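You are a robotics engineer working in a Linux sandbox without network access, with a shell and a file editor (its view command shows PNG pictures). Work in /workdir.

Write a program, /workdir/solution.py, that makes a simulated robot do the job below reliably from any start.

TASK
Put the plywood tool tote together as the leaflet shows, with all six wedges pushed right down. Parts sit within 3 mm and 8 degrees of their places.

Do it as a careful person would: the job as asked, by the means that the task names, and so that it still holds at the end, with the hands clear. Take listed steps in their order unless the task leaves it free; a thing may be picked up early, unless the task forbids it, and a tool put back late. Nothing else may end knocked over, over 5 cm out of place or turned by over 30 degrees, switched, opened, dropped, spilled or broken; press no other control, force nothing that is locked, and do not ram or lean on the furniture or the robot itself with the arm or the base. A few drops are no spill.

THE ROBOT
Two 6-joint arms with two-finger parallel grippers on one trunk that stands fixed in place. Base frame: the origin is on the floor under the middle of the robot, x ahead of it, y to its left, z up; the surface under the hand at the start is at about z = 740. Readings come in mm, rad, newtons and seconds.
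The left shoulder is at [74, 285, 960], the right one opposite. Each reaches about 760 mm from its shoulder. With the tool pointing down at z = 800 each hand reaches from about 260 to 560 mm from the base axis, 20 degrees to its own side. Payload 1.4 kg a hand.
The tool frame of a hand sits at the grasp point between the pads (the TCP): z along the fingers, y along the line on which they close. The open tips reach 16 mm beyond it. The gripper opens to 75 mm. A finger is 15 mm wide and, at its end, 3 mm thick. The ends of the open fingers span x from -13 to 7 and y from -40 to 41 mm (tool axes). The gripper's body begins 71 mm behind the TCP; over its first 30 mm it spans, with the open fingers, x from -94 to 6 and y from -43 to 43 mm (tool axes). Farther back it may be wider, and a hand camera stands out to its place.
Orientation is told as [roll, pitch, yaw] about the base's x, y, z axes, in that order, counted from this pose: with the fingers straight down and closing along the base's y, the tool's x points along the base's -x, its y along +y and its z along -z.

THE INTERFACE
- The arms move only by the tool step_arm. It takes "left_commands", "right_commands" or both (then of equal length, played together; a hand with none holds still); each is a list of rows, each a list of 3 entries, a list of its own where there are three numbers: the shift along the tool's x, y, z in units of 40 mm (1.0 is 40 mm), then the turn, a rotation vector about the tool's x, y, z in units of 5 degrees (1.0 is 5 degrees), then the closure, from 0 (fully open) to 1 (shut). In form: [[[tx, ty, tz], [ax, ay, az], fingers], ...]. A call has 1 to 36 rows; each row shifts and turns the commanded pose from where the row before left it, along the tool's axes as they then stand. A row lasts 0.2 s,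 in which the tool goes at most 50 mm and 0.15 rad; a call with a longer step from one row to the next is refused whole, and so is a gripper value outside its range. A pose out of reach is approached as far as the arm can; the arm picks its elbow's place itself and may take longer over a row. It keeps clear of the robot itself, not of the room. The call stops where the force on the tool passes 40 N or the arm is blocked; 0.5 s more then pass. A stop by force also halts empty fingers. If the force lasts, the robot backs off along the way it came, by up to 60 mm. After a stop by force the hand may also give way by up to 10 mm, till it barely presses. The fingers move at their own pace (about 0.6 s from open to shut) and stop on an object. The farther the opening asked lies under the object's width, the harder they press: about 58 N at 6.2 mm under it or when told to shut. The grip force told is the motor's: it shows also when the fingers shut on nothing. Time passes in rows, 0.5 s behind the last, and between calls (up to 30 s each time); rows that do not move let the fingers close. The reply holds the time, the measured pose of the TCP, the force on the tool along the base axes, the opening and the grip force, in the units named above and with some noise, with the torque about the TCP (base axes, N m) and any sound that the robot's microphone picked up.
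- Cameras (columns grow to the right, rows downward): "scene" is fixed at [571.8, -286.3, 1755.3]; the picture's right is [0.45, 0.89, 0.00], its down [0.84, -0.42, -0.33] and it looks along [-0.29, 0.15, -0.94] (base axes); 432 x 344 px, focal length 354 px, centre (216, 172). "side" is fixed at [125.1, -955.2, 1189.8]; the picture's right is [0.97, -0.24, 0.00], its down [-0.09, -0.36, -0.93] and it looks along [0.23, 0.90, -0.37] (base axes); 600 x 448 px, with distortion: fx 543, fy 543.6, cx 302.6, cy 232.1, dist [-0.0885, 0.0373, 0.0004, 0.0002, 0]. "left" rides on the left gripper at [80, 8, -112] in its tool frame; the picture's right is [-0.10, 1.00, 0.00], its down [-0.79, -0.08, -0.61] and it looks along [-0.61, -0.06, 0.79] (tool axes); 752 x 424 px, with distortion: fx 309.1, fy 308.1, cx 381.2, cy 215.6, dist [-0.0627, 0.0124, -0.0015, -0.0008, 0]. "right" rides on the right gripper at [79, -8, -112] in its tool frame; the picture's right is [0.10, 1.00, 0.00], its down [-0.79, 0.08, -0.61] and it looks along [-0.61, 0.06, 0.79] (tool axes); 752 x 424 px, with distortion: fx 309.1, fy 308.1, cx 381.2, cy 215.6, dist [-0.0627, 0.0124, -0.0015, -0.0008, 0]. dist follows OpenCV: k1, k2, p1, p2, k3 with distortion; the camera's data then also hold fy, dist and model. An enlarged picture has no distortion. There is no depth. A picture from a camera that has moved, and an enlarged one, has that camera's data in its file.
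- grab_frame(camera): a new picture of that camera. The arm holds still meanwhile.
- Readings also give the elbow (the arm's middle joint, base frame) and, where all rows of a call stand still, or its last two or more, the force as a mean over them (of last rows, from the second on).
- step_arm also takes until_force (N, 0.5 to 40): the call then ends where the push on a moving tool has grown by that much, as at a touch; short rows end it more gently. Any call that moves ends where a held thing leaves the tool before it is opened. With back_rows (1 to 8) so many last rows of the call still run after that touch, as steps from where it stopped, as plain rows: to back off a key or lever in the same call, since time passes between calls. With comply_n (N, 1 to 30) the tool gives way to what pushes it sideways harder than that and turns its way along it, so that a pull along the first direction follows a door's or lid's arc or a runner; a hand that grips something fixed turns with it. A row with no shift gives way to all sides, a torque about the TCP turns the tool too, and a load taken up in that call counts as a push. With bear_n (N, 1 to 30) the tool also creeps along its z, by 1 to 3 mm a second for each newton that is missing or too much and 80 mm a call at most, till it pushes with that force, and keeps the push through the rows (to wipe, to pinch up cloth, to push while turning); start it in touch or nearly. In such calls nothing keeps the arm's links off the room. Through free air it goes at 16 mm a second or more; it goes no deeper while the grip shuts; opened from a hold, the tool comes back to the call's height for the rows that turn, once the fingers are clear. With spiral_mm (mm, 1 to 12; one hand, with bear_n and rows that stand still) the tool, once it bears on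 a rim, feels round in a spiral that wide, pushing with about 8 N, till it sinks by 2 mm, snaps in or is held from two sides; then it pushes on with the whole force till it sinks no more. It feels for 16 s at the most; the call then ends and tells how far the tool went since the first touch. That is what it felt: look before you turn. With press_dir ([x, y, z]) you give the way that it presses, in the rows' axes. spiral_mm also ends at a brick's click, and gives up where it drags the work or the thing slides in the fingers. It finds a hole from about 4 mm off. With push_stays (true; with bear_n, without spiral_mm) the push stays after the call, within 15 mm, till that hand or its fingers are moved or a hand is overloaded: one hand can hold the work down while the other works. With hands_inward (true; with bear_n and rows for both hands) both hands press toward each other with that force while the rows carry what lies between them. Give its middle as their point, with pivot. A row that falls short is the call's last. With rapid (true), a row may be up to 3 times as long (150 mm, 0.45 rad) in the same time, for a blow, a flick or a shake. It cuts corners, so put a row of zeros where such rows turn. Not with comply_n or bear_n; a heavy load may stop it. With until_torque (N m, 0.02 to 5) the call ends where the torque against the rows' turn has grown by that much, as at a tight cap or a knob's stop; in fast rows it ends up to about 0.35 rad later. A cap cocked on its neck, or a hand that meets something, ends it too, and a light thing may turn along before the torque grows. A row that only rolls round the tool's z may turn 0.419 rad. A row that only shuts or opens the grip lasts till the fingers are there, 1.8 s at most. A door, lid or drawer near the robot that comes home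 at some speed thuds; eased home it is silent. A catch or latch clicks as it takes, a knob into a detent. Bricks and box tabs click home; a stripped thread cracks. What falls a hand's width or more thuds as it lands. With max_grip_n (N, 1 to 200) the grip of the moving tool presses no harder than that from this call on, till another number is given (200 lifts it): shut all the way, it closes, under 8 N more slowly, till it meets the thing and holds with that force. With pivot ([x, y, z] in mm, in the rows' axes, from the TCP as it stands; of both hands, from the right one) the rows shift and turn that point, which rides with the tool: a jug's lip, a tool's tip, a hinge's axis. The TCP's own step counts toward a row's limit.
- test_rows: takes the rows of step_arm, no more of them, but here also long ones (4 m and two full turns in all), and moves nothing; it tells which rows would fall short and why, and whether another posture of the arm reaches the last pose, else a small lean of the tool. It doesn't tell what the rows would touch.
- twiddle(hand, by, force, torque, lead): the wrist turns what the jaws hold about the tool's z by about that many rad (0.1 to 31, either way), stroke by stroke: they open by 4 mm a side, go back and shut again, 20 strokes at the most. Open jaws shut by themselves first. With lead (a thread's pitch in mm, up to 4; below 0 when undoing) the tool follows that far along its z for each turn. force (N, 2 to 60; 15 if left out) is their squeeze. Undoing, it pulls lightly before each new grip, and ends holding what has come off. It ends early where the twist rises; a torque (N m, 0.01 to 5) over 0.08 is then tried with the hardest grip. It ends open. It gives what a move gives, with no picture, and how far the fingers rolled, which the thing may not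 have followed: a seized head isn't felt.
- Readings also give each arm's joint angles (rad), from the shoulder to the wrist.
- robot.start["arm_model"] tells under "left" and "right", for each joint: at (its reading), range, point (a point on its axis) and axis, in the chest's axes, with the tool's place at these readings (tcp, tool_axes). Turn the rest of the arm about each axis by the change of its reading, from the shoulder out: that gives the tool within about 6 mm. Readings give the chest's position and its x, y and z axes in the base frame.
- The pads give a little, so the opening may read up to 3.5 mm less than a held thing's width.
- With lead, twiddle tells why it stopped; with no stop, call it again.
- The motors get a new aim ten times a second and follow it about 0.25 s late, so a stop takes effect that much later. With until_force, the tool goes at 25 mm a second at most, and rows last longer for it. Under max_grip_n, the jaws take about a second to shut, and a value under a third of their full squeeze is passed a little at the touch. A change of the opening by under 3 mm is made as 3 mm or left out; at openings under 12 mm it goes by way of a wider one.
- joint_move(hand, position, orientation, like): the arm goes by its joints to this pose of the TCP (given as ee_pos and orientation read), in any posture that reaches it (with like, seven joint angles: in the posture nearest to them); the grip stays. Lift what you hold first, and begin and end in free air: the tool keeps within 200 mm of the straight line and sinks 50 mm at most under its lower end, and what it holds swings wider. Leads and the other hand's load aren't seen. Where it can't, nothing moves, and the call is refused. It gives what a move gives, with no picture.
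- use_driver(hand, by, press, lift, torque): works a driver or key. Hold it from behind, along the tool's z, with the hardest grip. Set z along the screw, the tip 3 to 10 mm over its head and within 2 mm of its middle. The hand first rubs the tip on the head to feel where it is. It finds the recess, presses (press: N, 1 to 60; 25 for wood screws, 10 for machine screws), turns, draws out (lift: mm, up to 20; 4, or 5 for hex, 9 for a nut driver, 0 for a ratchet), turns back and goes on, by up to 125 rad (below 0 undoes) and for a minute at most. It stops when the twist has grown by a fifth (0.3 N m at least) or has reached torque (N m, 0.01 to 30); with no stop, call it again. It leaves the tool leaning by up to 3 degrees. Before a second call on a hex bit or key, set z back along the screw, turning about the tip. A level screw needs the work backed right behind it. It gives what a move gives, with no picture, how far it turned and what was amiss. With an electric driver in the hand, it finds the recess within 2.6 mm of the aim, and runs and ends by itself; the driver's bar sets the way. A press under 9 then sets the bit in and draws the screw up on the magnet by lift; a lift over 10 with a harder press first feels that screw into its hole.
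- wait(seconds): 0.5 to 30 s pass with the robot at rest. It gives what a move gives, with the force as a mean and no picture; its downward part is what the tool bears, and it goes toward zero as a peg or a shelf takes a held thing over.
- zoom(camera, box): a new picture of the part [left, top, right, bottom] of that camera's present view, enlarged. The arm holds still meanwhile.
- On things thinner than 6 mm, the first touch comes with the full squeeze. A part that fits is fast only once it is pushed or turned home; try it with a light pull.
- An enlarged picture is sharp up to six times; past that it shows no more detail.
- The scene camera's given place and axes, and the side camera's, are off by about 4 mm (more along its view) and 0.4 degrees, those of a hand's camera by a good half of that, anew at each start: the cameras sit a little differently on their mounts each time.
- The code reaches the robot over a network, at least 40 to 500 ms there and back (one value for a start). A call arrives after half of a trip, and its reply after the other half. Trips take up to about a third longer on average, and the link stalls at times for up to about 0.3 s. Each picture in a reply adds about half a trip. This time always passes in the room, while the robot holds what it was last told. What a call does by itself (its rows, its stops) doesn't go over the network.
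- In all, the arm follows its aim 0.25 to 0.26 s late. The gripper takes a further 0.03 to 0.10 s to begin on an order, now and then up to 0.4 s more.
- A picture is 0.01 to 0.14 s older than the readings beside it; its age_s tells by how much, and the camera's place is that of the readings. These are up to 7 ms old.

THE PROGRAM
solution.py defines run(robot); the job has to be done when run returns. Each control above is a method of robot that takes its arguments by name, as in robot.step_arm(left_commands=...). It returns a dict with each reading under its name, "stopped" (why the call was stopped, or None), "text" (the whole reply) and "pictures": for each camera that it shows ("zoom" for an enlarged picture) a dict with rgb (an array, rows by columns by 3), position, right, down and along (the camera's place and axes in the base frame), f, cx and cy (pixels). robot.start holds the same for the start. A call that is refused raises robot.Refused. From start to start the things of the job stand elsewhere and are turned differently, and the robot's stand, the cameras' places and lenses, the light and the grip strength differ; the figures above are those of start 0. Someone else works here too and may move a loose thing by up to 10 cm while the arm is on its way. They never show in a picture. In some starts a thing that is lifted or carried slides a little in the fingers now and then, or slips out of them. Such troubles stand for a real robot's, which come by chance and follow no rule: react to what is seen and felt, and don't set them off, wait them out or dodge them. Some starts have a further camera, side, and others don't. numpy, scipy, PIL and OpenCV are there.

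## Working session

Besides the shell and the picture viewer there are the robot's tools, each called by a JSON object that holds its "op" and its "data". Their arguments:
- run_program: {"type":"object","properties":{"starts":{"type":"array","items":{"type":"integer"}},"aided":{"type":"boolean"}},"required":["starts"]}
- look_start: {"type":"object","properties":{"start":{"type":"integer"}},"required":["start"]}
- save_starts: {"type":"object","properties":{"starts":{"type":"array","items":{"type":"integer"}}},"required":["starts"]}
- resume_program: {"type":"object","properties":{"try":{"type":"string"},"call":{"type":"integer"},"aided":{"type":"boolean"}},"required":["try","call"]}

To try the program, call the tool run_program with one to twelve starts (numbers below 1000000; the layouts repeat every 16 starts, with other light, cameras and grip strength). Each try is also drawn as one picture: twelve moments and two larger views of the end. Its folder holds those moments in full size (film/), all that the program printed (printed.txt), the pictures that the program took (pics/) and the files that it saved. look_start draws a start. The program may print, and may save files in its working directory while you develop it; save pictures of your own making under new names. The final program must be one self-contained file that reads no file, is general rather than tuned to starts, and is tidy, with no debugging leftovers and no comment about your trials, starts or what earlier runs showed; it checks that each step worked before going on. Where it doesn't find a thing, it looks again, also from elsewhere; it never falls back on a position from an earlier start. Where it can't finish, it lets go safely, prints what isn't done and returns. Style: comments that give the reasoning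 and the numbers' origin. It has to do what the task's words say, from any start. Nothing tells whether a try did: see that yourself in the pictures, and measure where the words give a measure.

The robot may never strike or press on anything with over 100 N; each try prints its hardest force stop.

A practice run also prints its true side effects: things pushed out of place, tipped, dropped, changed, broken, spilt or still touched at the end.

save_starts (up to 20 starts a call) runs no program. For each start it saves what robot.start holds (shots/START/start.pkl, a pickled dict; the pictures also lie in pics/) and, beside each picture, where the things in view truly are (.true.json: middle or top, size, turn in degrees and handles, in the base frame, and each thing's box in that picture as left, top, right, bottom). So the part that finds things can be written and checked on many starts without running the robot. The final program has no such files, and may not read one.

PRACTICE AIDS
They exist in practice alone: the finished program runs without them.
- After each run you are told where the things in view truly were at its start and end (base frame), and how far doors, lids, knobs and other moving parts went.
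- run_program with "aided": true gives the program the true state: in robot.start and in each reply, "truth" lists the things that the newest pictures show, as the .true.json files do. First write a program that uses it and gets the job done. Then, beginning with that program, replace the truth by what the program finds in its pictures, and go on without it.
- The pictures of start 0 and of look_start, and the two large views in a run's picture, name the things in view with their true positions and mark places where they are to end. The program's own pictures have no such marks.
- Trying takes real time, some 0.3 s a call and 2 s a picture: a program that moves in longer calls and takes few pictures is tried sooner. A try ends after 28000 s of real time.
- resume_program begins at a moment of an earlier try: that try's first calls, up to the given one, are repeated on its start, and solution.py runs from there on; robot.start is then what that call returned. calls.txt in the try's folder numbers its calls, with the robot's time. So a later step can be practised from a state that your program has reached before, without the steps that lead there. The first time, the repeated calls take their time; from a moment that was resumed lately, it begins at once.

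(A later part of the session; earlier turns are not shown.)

View /workdir/tmp/m1.png

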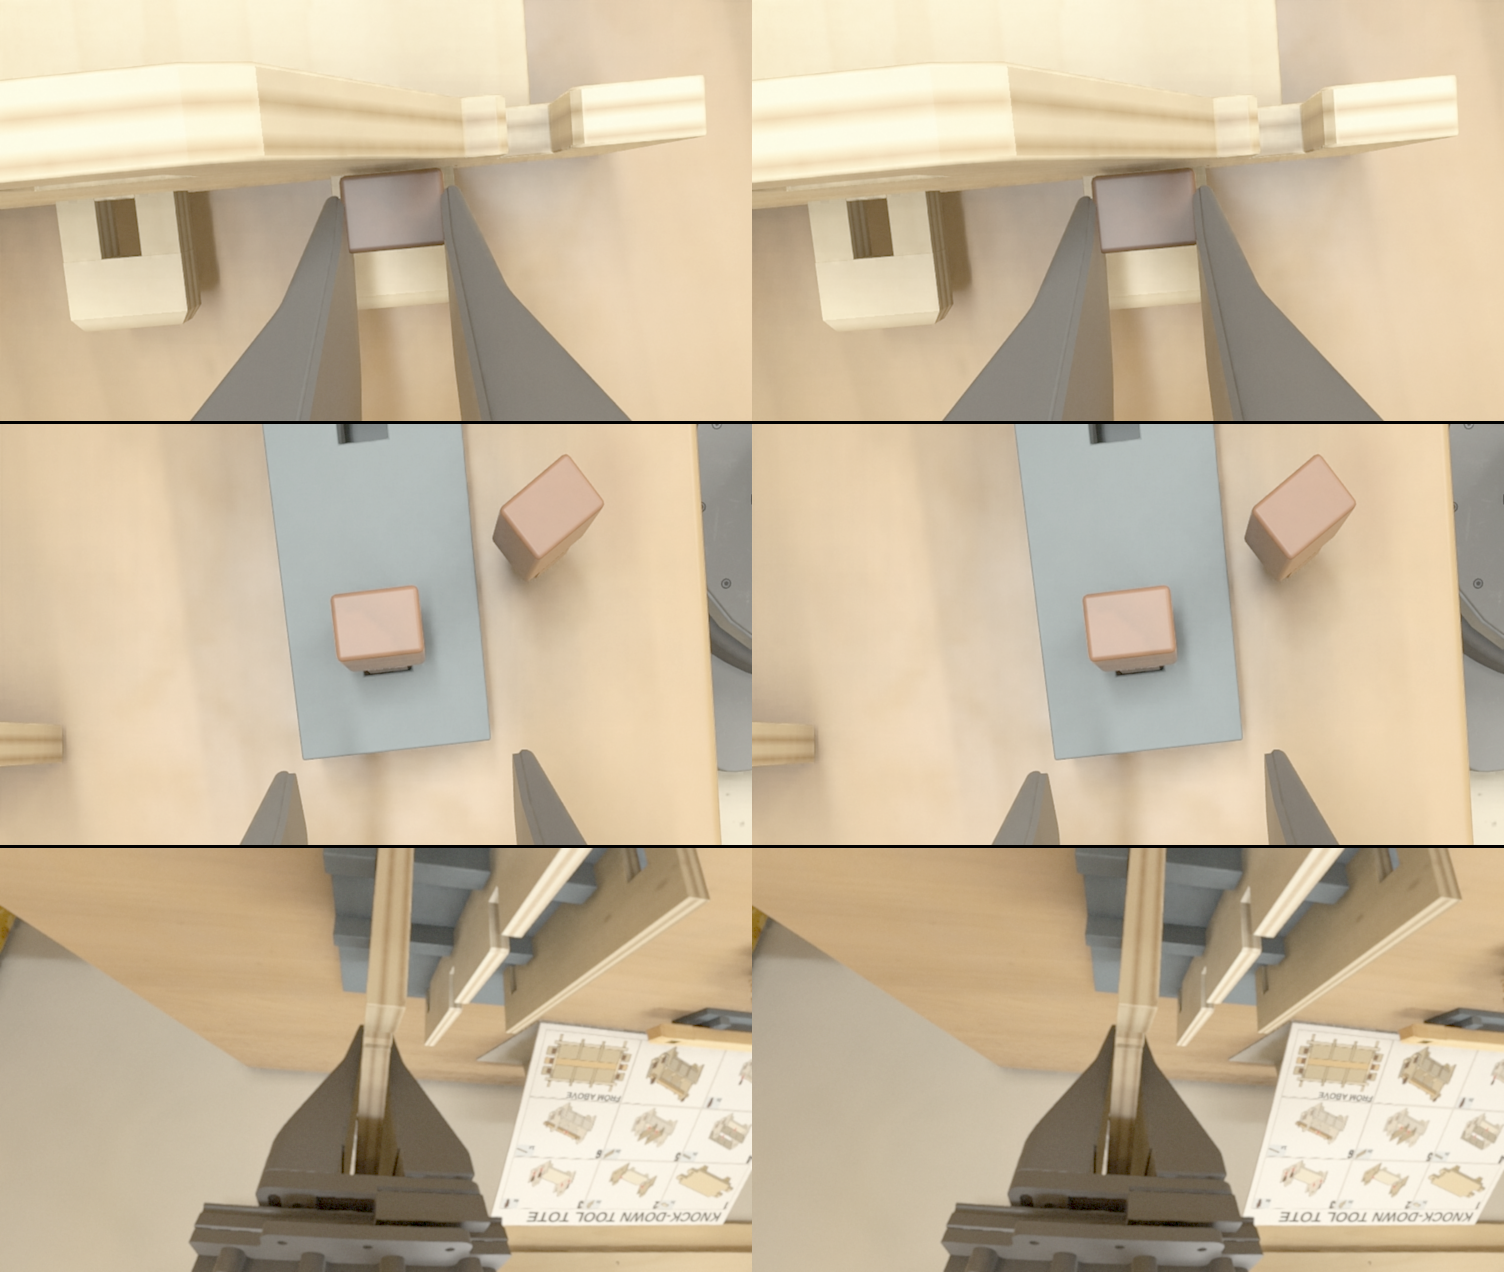

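```bash
cd /workdir; ls; wc -l src/*.py dev/*.py; cat src/a_base.py src/b_shapes.py
```

```text
dev
lg
mont.py
pics
runs
shots
solution.py
src
start0
tmp
tr.py
unlog.py
    88 src/a_base.py
   160 src/b_shapes.py
   256 src/c_fit.py
    65 src/d_kin.py
   294 src/e_arm.py
   148 src/f_find.py
   227 src/g_bench.py
   190 src/h_survey.py
   150 src/i_plan.py
   222 src/j_work.py
    32 src/k_job.py
    48 dev/basic.py
     4 dev/cfg.py
    19 dev/drive.py
     2 dev/ed.py
    94 dev/h.py
    30 dev/kin.py
    48 dev/lib.py
    19 dev/ortho.py
    11 dev/plot.py
    18 dev/raw.py
    12 dev/t1.py
    34 dev/t10.py
    23 dev/t11.py
    15 dev/t12.py
    14 dev/t13.py
    31 dev/t2.py
    34 dev/t3.py
    20 dev/t4.py
    11 dev/t5.py
    41 dev/t6.py
    16 dev/t7.py
    10 dev/t8.py
    12 dev/t9.py
  2398 total
import itertools

import cv2
import numpy as np
from scipy.spatial import ConvexHull
from scipy.spatial.transform import Rotation

# ---------------------------------------------------------------------------
# Poses (4 x 4 matrices; mm and rad unless a name says degrees)
# ---------------------------------------------------------------------------

X, Y, Z = np.eye(3)
DEG = np.pi / 180
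TOOL_DOWN = np.diag([-1.0, 1.0, -1.0])      # tool axes at orientation [0, 0, 0]
HALF_TURN = np.diag([-1.0, -1.0, 1.0, 1.0])     # about z; it leaves every part as it is
norm = np.linalg.norm


class Trouble(Exception):
    """A step has not worked."""


def unit(v):
    return np.asarray(v, float) / max(norm(v), 1e-12)


def cross(a, b):
    """np.cross for the last axis, without its overhead."""
    return a[..., [1, 2, 0]] * b[..., [2, 0, 1]] - a[..., [2, 0, 1]] * b[..., [1, 2, 0]]


def rot(vector):
    return cv2.Rodrigues(np.asarray(vector, float))[0]


def rotvec(R):
    return Rotation.from_matrix(R[:3, :3]).as_rotvec()


def pose(p=(0, 0, 0), R=None):
    T = np.eye(4)
    T[:3, 3] = p
    if R is not None:
        T[:3, :3] = R
    return T


def flat_pose(x, y, z, yaw):
    return pose((x, y, z), rot(Z * yaw))


def inv(T):
    return pose(-T[:3, :3].T @ T[:3, 3], T[:3, :3].T)


def apply(T, points):
    return np.asarray(points, float) @ T[:3, :3].T + T[:3, 3]


def carried(T, points):
    """Points (n, m, 3) or (m, 3), taken along by each of the poses T (n, 4, 4)."""
    return points @ T[:, :3, :3].transpose(0, 2, 1) + T[:, None, :3, 3]


def shifted(T, v):
    return pose(v) @ T


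def twisted(T, twist, pivot=None):
    """T shifted by twist[:3] and turned by twist[3:] about pivot (base axes)."""
    pivot = T[:3, 3] if pivot is None else pivot
    R = rot(twist[3:])
    return pose(R @ (T[:3, 3] - pivot) + pivot + twist[:3], R @ T[:3, :3])


def difference(A, B):
    """The twist that takes pose B to pose A."""
    return np.r_[A[:3, 3] - B[:3, 3], rotvec(A[:3, :3] @ B[:3, :3].T)]


def heading(T):
    return np.arctan2(T[1, 0], T[0, 0])


def angle_between(a, b):
    return np.arccos(np.clip(unit(a) @ unit(b), -1, 1))


# ---------------------------------------------------------------------------
# Solid models. Sizes were measured in enlarged pictures of the parts.
# ---------------------------------------------------------------------------

def box(x0, x1, y0, y1, z0, z1):
    return np.array(list(itertools.product((x0, x1), (y0, y1), (z0, z1))), float)


def slab(outline, thickness=9.0):
    """A convex outline in x and z, cut from the 9 mm ply."""
    return np.array([(x, s * thickness / 2, z) for x, z in outline for s in (-1, 1)], float)


def strip(x0, x1, z0, z1):
    return box(x0, x1, -4.5, 4.5, z0, z1)


def mirrored(solids):
    """The solids and their mirror images across x = 0."""
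    return solids + [s * (-1, 1, 1) for s in solids]


class Shape:
    """A union of convex solids, with points spread along its outer edges. The first solid's edges may be rounded."""

    def __init__(self, solids, step=None, rounding=0.0):
        self.solids = solids
        faces = [self._planes(s) for s in solids]
        most = max(len(f) for f in faces)
        self.planes = np.array([np.vstack([f] + [f[:1]] * (most - len(f))) for f in faces])
        self.corners = np.vstack(solids)
        self.low, self.high = self.corners.min(0), self.corners.max(0)
        self.middle = (self.low + self.high) / 2
        self.radius = norm(self.corners - self.middle, axis=1).max()
        self.edge = np.zeros((0, 14))
        if step:
            self.edge = np.vstack([self._edge_points(s, f, step, rounding * (s is solids[0])) for s, f in zip(solids, faces)])
        self.outline = self.edge[np.unique((self.edge[:, :3] / 9).round(), axis=0, return_index=True)[1], :3]

    @staticmethod
    def _planes(solid):
        planes = ConvexHull(solid).equations
        return planes[np.unique(planes.round(4) + 0.0, axis=0, return_index=True)[1]]

    def _edge_points(self, solid, planes, step, rounding):
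        """Rows of point, direction, the two faces' normals, length and rounding. Seams,
        where a face is covered by a neighbouring solid, are left out."""
        on = np.abs(solid @ planes[:, :3].T + planes[:, 3]) < 1e-3
        rows = [np.zeros((0, 14))]
        for i, j in itertools.combinations(range(len(planes)), 2):
            ends = solid[on[:, i] & on[:, j]]
            if len(ends) < 2:
                continue
            n1, n2 = planes[i, :3], planes[j, :3]
            along = unit(cross(n1, n2))
            a, b = ends[(ends @ along).argmin()], ends[(ends @ along).argmax()]
            if norm(b - a) < 3:
                continue
            count = max(1, round(norm(b - a) / step))
            points = a + np.outer((np.arange(count) + 0.5) / count, b - a)
            bare = np.ones(count, bool)
            for n, other in ((n1, n2), (n2, n1)):
                bare &= self.distance(points + 0.1 * n - 0.3 * unit(other - n * (n @ other))) > 0
            rest = np.r_[along, n1, n2, norm(b - a) / count, rounding]
            rows.append(np.hstack([points[bare], np.tile(rest, (bare.sum(), 1))]))
        return np.vstack(rows)

    def _heights(self, points):
        """Height of each point over each face: faces, solids, points."""
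        planes = self.planes.transpose(1, 0, 2)
        return planes[..., :3] @ points.T + planes[..., 3:]

    def distance(self, points):
        """Distance to the shape, negative inside; too small by a little near corners."""
        return self._heights(points).max(0).min(0)

    def hides(self, eye, points, margin):
        """Which points the shape, grown by margin, hides from the eye; a camera's own housing hides none."""
        a = self._heights(eye[None]) - margin
        if a.max(0).min() < 0:
            return np.zeros(len(points), bool)
        b = self._heights(points) - margin
        crossing = a / np.where(np.abs(a - b) < 1e-9, 1e-9, a - b)
        enter = np.where(a > 0, np.where(b > 0, 2.0, crossing), 0.0).max(0)
        leave = np.where((a <= 0) & (b > 0), crossing, 1.0).min(0)
        return (enter < leave).any(0)


def pierced_tongue(y, half_width, z0, z1):
    """The last 38 mm of a tenon or of the bar: a 12.6 x 9 mm wedge hole and a
    tip with a 2 mm lead."""
    y0, y1 = y - half_width, y + half_width
    tip = np.vstack([box(122.3, 135, y0, y1, z0, z1), box(138, 138, y0 + 2, y1 - 2, z0 + 2, z1 - 2)])
    return [box(100, 109.7, y0, y1, z0, z1), box(109.7, 122.3, y0, y - 4.5, z0, z1),
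            box(109.7, 122.3, y + 4.5, y1, z0, z1), tip]


TABLE = 740.0
HOLE_X = 116.0          # wedge holes, from the middle of the floor or the bar
END_X = 104.5           # middle of an end panel when it is home
TENON_Y = 30.0
SIDE_Y = 55.5
DIVIDER_X = 33.3
DECK_Z = 36.0           # top of the floor and its tenons over the table
WINDOW_Z = 126.0        # middle of the ends' windows
SHANK, HEAD = 21.0, 26.0

# The floor's frame lies on the table under its middle, x along it.
FLOOR = Shape([box(-100, 100, -60, 60, 24, 36)] + mirrored(
    [box(62, 82, -57, 57, 0, 24)] + pierced_tongue(TENON_Y, 13, 24, 36) + pierced_tongue(-TENON_Y, 13, 24, 36)), 6, 1.2)
# A panel's frame lies at the middle of its lower edge, x along that edge.
END = Shape([strip(-80, 80, 0, 23.2), strip(-16.2, 16.2, 23.2, 36.8), strip(-80, 80, 36.8, 63),
             strip(-50.5, 50.5, 63, 90), slab([(-44, 90), (44, 90), (34.3, 117.2), (-34.3, 117.2)]),
             slab([(-28, 134.8), (28, 134.8), (24, 146), (18, 150), (-18, 150), (-24, 146)])] + mirrored(
    [strip(43.8, 80, 23.2, 36.8), strip(60.5, 80, 63, 90),
     slab([(10.8, 117.2), (34.3, 117.2), (28, 134.8), (10.8, 134.8)])]), 6)
SIDE = Shape([strip(-99.5, 99.5, 0, 27), strip(-28.3, 28.3, 27, 54)] + mirrored(
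    [strip(109.5, 121, 0, 27), strip(38.3, 121, 27, 54)]), 6)
DIVIDER = Shape([strip(-50.5, 50.5, 0, 27), strip(-72, 72, 27, 54)] + mirrored([strip(60.5, 72, 0, 27)]), 6)
BAR = Shape([box(-100, 100, -10, 10, -8, 8)] + mirrored(pierced_tongue(0, 10, -8, 8)), 6, 1.2)
# A wedge's frame lies under its head, x across the head's 12 mm.
WEDGE = Shape([box(-6, 6, -8, 8, 0, HEAD), box(-6, 6, -4.2, 4.2, -8.5, 0),
               np.vstack([box(-6, 6, -4.2, 4.2, -8.5, -8.5), box(-4, 4, -3, 3, -SHANK, -SHANK)])], 3, 1.1)
BLOCK_HOLES = 46.0 * np.arange(6) - 115
BLOCK = Shape([box(-138, 138, -20, -5, 0, 28), box(-138, 138, 5, 20, 0, 28)] +
              [box(max(x - 39, -138), x - 7, -5, 5, 0, 28) for x in BLOCK_HOLES] + [box(122, 138, -5, 5, 0, 28)], 7)
# A holder's x runs along its panels, which stand 55 mm apart on its 9 mm base.
HOLDER = Shape([box(-135, 135, -85, 85, 0, 9)] + mirrored(
    [box(24, 36, a, b, 9, 25) for a, b in ((-83, -60), (-50, -5), (5, 50), (60, 83))]), 8)
REST = Shape([box(-90, 90, -20, 20, 0, 9)] + mirrored([box(64, 76, -20, 20, 9, 19)]), 8)
# The leaflet's board leans back toward +x from its lower edge.
LEAFLET = Shape([np.array([(x + back, y, z) for x, z in ((0, 2), (148, 271)) for y in (-210, 210) for back in (0, 3)])], 12)


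class Body:
    """A shape at a pose, which may ride on another body."""

    def __init__(self, name, shape=None, T=None, parent=None, margin=-0.3):
        self.name, self.shape, self.parent, self.margin = name, shape, parent, margin
        self.local = np.eye(4) if T is None else T
        self.slack = 1.5        # mm by which its place on the table may be off
        self.home = None        # for a part of the tote, where it belongs on its parent

    @property
    def T(self):
        return self.local if self.parent is None else self.parent.T @ self.local

    @T.setter
    def T(self, T):
        self.local = T if self.parent is None else inv(self.parent.T) @ T

    def ride_on(self, parent):
        T = self.T
        self.parent = parent
        self.T = T

    def rides_on(self, other):
        return self is other or (self.parent is not None and self.parent.rides_on(other))
```

```bash
cd /workdir; cat src/c_fit.py src/d_kin.py
```

```text
# ---------------------------------------------------------------------------
# Fitting the models' edges to pictures
# ---------------------------------------------------------------------------

class Picture:
    """A picture and the body of the camera that took it; without rgb, one that is only thought of."""

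    def __init__(self, data, camera):
        self.camera, self.rgb = camera, data.get("rgb")
        self.f = np.array([data["f"], data.get("fy") or data["f"]], float)
        # The given centre counts from the picture's corner, arrays from the first pixel's middle.
        self.centre = np.array([data["cx"], data["cy"]], float) - 0.5
        self.dist = np.array(data["dist"], float) if data.get("dist") is not None else np.zeros(5)
        self.size = np.array(data["size"] if self.rgb is None else self.rgb.shape[1::-1])
        if self.rgb is not None:
            # Logarithms make an edge in shadow as strong as one in the light. Shadows
            # hardly change the two colour ratios, so these count for more.
            r, g, b = cv2.split(np.log(cv2.GaussianBlur(self.rgb.astype(np.float32), (0, 0), 0.7) + 25))
            self.tones = cv2.merge([(r + g + b) / 3, 1.2 * (r - b), 1.2 * (r - g)])

    def project(self, points):
        """Pixels and depths of points of the base frame."""
        local = apply(inv(self.camera.T), points)
        depth = local[..., 2]
        xy = np.clip(local[..., :2] / np.maximum(depth, 1.0)[..., None], -2, 2)
        x, y = xy[..., 0], xy[..., 1]
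        k1, k2, p1, p2, k3 = self.dist
        r2 = x * x + y * y
        radial = 1 + r2 * (k1 + r2 * (k2 + r2 * k3))
        bent = np.stack([x * radial + 2 * p1 * x * y + p2 * (r2 + 2 * x * x),
                         y * radial + p1 * (r2 + 2 * y * y) + 2 * p2 * x * y], -1)
        return bent * self.f + self.centre, depth

    def within(self, pixels, depth, border=2):
        return (depth > 25) & (pixels > border).all(-1) & (pixels < self.size - 1 - border).all(-1)

    def rays(self, pixels):
        """Directions, in the base frame, of pixels (n, 2)."""
        K = np.array([[self.f[0], 0, self.centre[0]], [0, self.f[1], self.centre[1]], [0, 0, 1]])
        xy = cv2.undistortPoints(np.asarray(pixels, float).reshape(-1, 1, 2), K, self.dist)[:, 0]
        return np.c_[xy, np.ones(len(xy))] @ self.camera.T[:3, :3].T

    def sample(self, image, pixels):
        pixels = pixels.astype(np.float32)
        return cv2.remap(image, pixels[..., 0], pixels[..., 1], cv2.INTER_LINEAR, borderMode=cv2.BORDER_REPLICATE)


def lens_of(data):
    return {**{key: data.get(key) for key in ("f", "fy", "cx", "cy", "dist")}, "size": data["rgb"].shape[1::-1]}


def unhidden(eye, points, bodies):
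    """Which points none of the bodies hides from the eye."""
    seen = np.ones(len(points), bool)
    rays = points - eye
    lengths = norm(rays, axis=1)
    for body in bodies:
        T = body.T
        middle = apply(T, body.shape.middle) - eye
        nearest = rays * (np.clip(rays @ middle / lengths ** 2, 0, 1))[:, None]
        near = seen & (norm(nearest - middle, axis=1) < body.shape.radius + body.margin + 1)
        if near.any():
            back = inv(T)
            seen[near] = ~body.shape.hides(apply(back, eye), apply(back, points[near]), body.margin)
    return seen


def loose(shift, degrees, axes=None, pivot=(0, 0, 0)):
    """How far a pose may be off (one sigma), as columns of twists. The numbers
    hold along and about the given axes; the turns go round pivot, which is
    told from the body's origin in base axes."""
    axes = np.eye(3) if axes is None else axes[:3, :3]
    shift, turn = np.broadcast_to(shift, 3), np.broadcast_to(degrees, 3) * DEG
    columns = [np.r_[axes[:, i] * shift[i], 0, 0, 0] for i in range(3) if shift[i]]
    columns += [turn[i] * np.r_[cross(np.asarray(pivot, float), axes[:, i]), axes[:, i]] for i in range(3) if turn[i]]
    return np.array(columns).T


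def on_table(shift, degrees):
    return loose((shift, shift, 0), (0, 0, degrees))


class Fit:
    """Moves the free bodies (a dict of body: twists from loose()) till the edges
    of the shown bodies lie on edges in the pictures. Ply layers and shadows give
    false edges, so each model point keeps several candidates, and many poses
    are tried before the best few are polished."""

    PEAKS = 6           # candidate edges kept for a model point
    CLUTTER = 0.25      # strength that explains a point no better than chance
    WEIGHT = 0.25       # neighbouring points share their errors, so each counts a quarter

    def __init__(self, pictures, shown, hiding, free, tries=3):
        self.pictures, self.shown, self.hiding = pictures, shown, hiding
        self.free = sorted(free, key=lambda b: sum(b.rides_on(other) for other in free))
        self.basis = [free[b] for b in self.free]
        self.before = [(b.local, b.T[:3, :3]) for b in self.free]
        ends = np.cumsum([0] + [b.shape[1] for b in self.basis])
        self.spans = [slice(a, b) for a, b in zip(ends, ends[1:])]
        self.size = ends[-1]
        self.random = np.random.default_rng(0)
        if tries:
            self._solve(tries)

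    def undo(self):
        for body, (local, _) in zip(self.free, self.before):
            body.local = local

    def _place(self, z):
        self.undo()
        for body, basis, span in zip(self.free, self.basis, self.spans):
            body.T = twisted(body.T, basis @ z[span])

    def _points(self, picture):
        """Visible edge points: pixels, normals, lengths, px per mm, derivatives, owners, places."""
        camera = picture.camera.T
        eye = camera[:3, 3]
        rows, owners = [], []
        for k, body in enumerate(self.shown):
            T, e = body.T, body.shape.edge
            to_eye = apply(inv(T), eye) - e[:, :3]
            n1, n2 = e[:, 6:9], e[:, 9:12]
            f1, f2 = (to_eye * n1).sum(1, keepdims=True), (to_eye * n2).sum(1, keepdims=True)
            # A rounded edge shows where the line of sight grazes it.
            grazing = np.abs(f2) * n1 + np.abs(f1) * n2
            inset = e[:, 13:] * (grazing / norm(grazing, axis=1, keepdims=True) - n1 - n2)
            facing = np.maximum(f1, f2)[:, 0] > 0.03 * norm(to_eye, axis=1)
            row = [apply(T, e[:, :3] + inset), e[:, 3:6] @ T[:3, :3].T * e[:, 12:13], apply(T, e[:, :3])]
            rows.append(np.hstack(row)[facing])
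            owners.append(np.full(facing.sum(), k))
        rows, owners = np.vstack(rows), np.concatenate(owners)
        pixels, depth = picture.project(rows[:, :3])
        span = picture.project(rows[:, :3] + rows[:, 3:6] / 2)[0] - picture.project(rows[:, :3] - rows[:, 3:6] / 2)[0]
        keep = picture.within(pixels, depth) & (norm(span, axis=1) > 1.0)
        keep[keep] = unhidden(eye, rows[keep, 6:], self.hiding)
        points, owners, pixels, depth, span = rows[keep, :3], owners[keep], pixels[keep], depth[keep], span[keep]
        normal = span[:, ::-1] * (-1, 1) / norm(span, axis=1)[:, None]
        slope = np.stack([((picture.project(points + 0.1 * a)[0] - pixels) * normal).sum(1) * 10 for a in (X, Y, Z)], 1)
        J = np.zeros((len(points), self.size))
        for body, basis, columns in zip(self.free, self.basis, self.spans):
            sign = np.array([b.rides_on(body) for b in self.shown], float)[owners] - picture.camera.rides_on(body)
            J[:, columns] = sign[:, None] * np.hstack([slope, cross(points - body.T[:3, 3], slope)]) @ basis
        return pixels, normal, span, picture.f[0] / depth, J, owners, points

    def _peaks(self, picture, pixels, normal, span, reach):
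        """The strongest edges across each model point: offsets in pixels and strengths from 0 to 1."""
        most = int(min(max(reach.max(), self.PEAKS), 120)) + 2
        offsets = np.arange(-most - 1, most + 2)
        line = pixels[:, None] + offsets[None, :, None] * normal[:, None]
        profile = sum(picture.sample(picture.tones, line + t * span[:, None]) for t in (-0.32, -0.16, 0, 0.16, 0.32)) / 5
        step = norm(profile[:, 2:] - profile[:, :-2], axis=2)
        left, here, right = step[:, :-2], step[:, 1:-1], step[:, 2:]
        offsets = offsets[2:-2]
        peak = (here > left) & (here >= right) & (np.abs(offsets) <= reach[:, None])
        strength = np.where(peak, here ** 2 / (here ** 2 + 0.07 ** 2), 0)
        best = np.argsort(-strength * (1 - 0.3 * np.abs(offsets) / reach[:, None]), axis=1)[:, :self.PEAKS]
        place = offsets + 0.5 * (right - left) / np.maximum(2 * here - left - right, 1e-6)
        return np.take_along_axis(place, best, 1), np.take_along_axis(strength, best, 1)

    def _measure(self, z, spread):
        """Looks for edges round the pose z, as far as a covariance of z says they may be."""
        self._place(z)
        found = []
        for picture in self.pictures:
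            pixels, normal, span, scale, J, owners, points = self._points(picture)
            if len(pixels):
                # Half a pixel of noise, and 0.2 mm of rounding on the real edges.
                fine = np.hypot(0.5, 0.2 * scale)
                doubt = np.sqrt(((J @ spread) * J).sum(1))
                place, strength = self._peaks(picture, pixels, normal, span, 3 * doubt + 4 * fine + 1)
                found.append((place + (J @ z)[:, None], strength, J, fine, doubt, owners, points))
        if not found:
            return False
        self.place, self.strength, self.J, self.fine, self.doubt, self.owners, self.points = map(np.concatenate, zip(*found))
        return True

    def _match(self, zs, width, rows=slice(None)):
        miss = (self.place[rows][None] - (zs @ self.J[rows].T)[..., None]).astype(np.float32)
        like = self.strength[rows].astype(np.float32) * np.exp(-0.5 * (miss / width[rows, None].astype(np.float32)) ** 2)
        return miss, like

    def _score(self, zs, width, rows=slice(None), stride=1):
        like = self._match(zs, width, rows)[1].max(2)
        return self.WEIGHT * stride * np.log1p(like / self.CLUTTER).sum(1) - 0.5 * (zs ** 2).sum(1)

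    def _descend(self, zs, width, steps):
        for _ in range(steps):
            miss, like = self._match(zs, width)
            total = like.sum(2) + self.CLUTTER
            weight = self.WEIGHT * (1 - self.CLUTTER / total) / width ** 2
            pull = self.WEIGHT * (like * miss).sum(2) / total / width ** 2
            H = (self.J.T * weight[:, None]) @ self.J + np.eye(self.size)
            zs = zs + np.linalg.solve(H, (pull @ self.J - zs)[..., None])[..., 0]
        return zs, H

    def _search(self, z, spread, count, keep):
        """The best distinct poses near z, from count random ones."""
        zs = z + self.random.standard_normal((count, self.size)) @ np.linalg.cholesky(spread).T * 1.2
        zs[0] = z
        stride = max(1, len(self.J) // 250)
        scores = self._score(zs, np.hypot(self.fine, 0.35 * self.doubt), slice(None, None, stride), stride)
        scores[0] = np.inf
        zs = zs[np.argsort(-scores)]
        for share, survivors in ((0.35, 24), (0.17, 16), (0.08, 10), (0.03, 8)):
            width = np.hypot(self.fine, share * self.doubt)
            zs = self._descend(zs[:survivors], width, 3)[0]
            zs = zs[np.argsort(-self._score(zs, width))]
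            moved = zs @ self.J.T / width
            zs = zs[[k for k in range(len(zs)) if all(np.abs(moved[k] - m).mean() > 0.3 for m in moved[:k])]]
        return zs[:keep]

    def _solve(self, tries):
        self.z, self.spread = np.zeros(self.size), np.eye(self.size)
        self.score, self.support, self.hits = 0.0, np.zeros(0), np.zeros(0, int)
        if not self._measure(self.z, self.spread):
            return
        first = np.linalg.inv((self.J.T / np.hypot(2 * self.fine, 0.2 * self.doubt) ** 2) @ self.J * 8 / len(self.J)
                              + np.eye(self.size))
        results = []
        for z in self._search(self.z, self.spread, 400, tries):
            if self._measure(z, first):
                z = self._search(z, first, 60, 1)[0]
                if self._measure(z, 1e-6 * first):
                    zs, H = self._descend(z[None], self.fine, 4)
                    like = self._match(zs, 1.5 * self.fine)[1][0].max(1)
                    results.append((self._score(zs, self.fine)[0], zs[0], np.linalg.inv(H[0]), like, self.owners))
        if results:
            self.score, self.z, self.spread, self.support, self.hits = max(results, key=lambda r: r[0])
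        self._place(self.z)

    def foreseen(self):
        """The covariance that the pictures would give if half of the edges in view were found."""
        H = np.eye(self.size)
        for picture in self.pictures:
            scale, J = self._points(picture)[3:5]
            H += 0.5 * self.WEIGHT * (J.T / np.hypot(0.5, 0.2 * scale) ** 2) @ J
        return np.linalg.inv(H)

    def doubt_between(self, body, other, points, spread):
        """Covariances (n, 3, 3) of the body's place against the other's, at each of the points."""
        J = np.zeros((len(points), self.size, 3))
        for free, basis, columns in zip(self.free, self.basis, self.spans):
            moves = basis[:3].T + cross(basis[3:].T[None], (points - free.T[:3, 3])[:, None])
            J[:, columns] = (body.rides_on(free) - other.rides_on(free)) * moves
        return J.transpose(0, 2, 1) @ spread @ J

    def seen(self, *bodies):
        """How many of the bodies' edge points are in view, and the share of them that lie on an edge."""
        theirs = self.support[np.isin(self.hits, [k for k, body in enumerate(self.shown) if body in bodies])]
        return len(theirs), float((theirs > 0.25).mean()) if len(theirs) else 0.0

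    def agrees(self, bodies, least, share):
        count, found = self.seen(*bodies)
        return count >= least and found >= share


# ---------------------------------------------------------------------------
# Kinematics. Lengths and ranges are those of robot.start["arm_model"]. The six
# angles are: swing about the upright, shoulder, elbow and wrist pitch, wrist
# yaw, and roll; with the last two the same way round for both arms.
# ---------------------------------------------------------------------------

SHOULDER_OUT, UPPER_ARM, WRIST_LINK = 20.0, 264.0, 74.0
FOREARM, FOREARM_BEND = np.hypot(245, 60), np.arctan2(60, 245)
WRIST_TO_TCP = np.array([44.0, 0.0, 166.3])     # tool axes
LOWEST = np.array([-148, -88, 2, -88, -88, -118]) * DEG
HIGHEST = np.array([148, 118, 175, 88, 88, 118]) * DEG


def forward(q, foot):
    """Tool poses, joint points and joint axes for angles q (..., 6); foot lies on the first axis."""
    swing, shoulder, elbow, pitch, yaw, roll = np.moveaxis(np.asarray(q, float), -1, 0)[..., None]
    out = np.cos(swing) * X + np.sin(swing) * Y
    side = np.cos(swing) * Y - np.sin(swing) * X
    forearm = shoulder + elbow - FOREARM_BEND
    tilt = shoulder + elbow + pitch - np.pi / 2
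    link, under = np.cos(tilt) * out - np.sin(tilt) * Z, -np.sin(tilt) * out - np.cos(tilt) * Z
    z, across = np.cos(yaw) * link + np.sin(yaw) * side, np.cos(yaw) * side - np.sin(yaw) * link
    x, y = np.cos(roll) * under + np.sin(roll) * across, np.cos(roll) * across - np.sin(roll) * under
    p1 = foot + SHOULDER_OUT * out
    p2 = p1 + UPPER_ARM * (np.sin(shoulder) * out + np.cos(shoulder) * Z)
    p3 = p2 + FOREARM * (np.sin(forearm) * out + np.cos(forearm) * Z)
    wrist = p3 + WRIST_LINK * link
    T = np.zeros(x.shape[:-1] + (4, 4))
    T[..., :3, :3] = np.stack([x, y, z], -1)
    T[..., :3, 3] = wrist + T[..., :3, :3] @ WRIST_TO_TCP
    T[..., 3, 3] = 1
    points = np.stack([foot + 0 * out, p1, p2, p3, wrist, wrist], -2)
    return T, points, np.stack([Z + 0 * out, side, side, side, -under, z], -2)


def inverse(T, foot):
    """The angles, elbow up, for tool poses (..., 4, 4); NaN where the arm is too short."""
    x, y, z = (T[..., :3, i] for i in range(3))
    wrist = T[..., :3, 3] - T[..., :3, :3] @ WRIST_TO_TCP - foot
    swing = np.arctan2(wrist[..., 1], wrist[..., 0])
    out = np.cos(swing)[..., None] * X + np.sin(swing)[..., None] * Y
    side = cross(Z, out)
    yaw = np.arcsin(np.clip((z * side).sum(-1), -1, 1))
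    roll = np.arctan2((x * side).sum(-1), (y * side).sum(-1))
    tilt = np.pi / 2 - np.arctan2((z * out).sum(-1), -z[..., 2])
    a = (wrist * out).sum(-1) - SHOULDER_OUT - WRIST_LINK * np.cos(tilt)
    b = wrist[..., 2] + WRIST_LINK * np.sin(tilt)
    fold = (a * a + b * b - UPPER_ARM ** 2 - FOREARM ** 2) / (2 * UPPER_ARM * FOREARM)
    fold = np.arccos(np.where(np.abs(fold) < 1, fold, np.nan))
    shoulder = np.arctan2(a, b) - np.arctan2(FOREARM * np.sin(fold), UPPER_ARM + FOREARM * np.cos(fold))
    elbow = fold + FOREARM_BEND
    return np.stack([swing, shoulder, elbow, tilt - shoulder - elbow + np.pi / 2, yaw, roll], -1)


def jacobian(q, foot):
    T, points, axes = forward(q, foot)
    return np.hstack([cross(axes, T[:3, 3] - points), axes]).T


def spare(q):
    """The least angle left to any joint's stop, or to a stretched elbow."""
    left = np.minimum(q - LOWEST, HIGHEST - q).min(-1)
    return np.nan_to_num(np.minimum(left, (q[..., 2] - FOREARM_BEND) / 2 - 5 * DEG), nan=-1.0)
```

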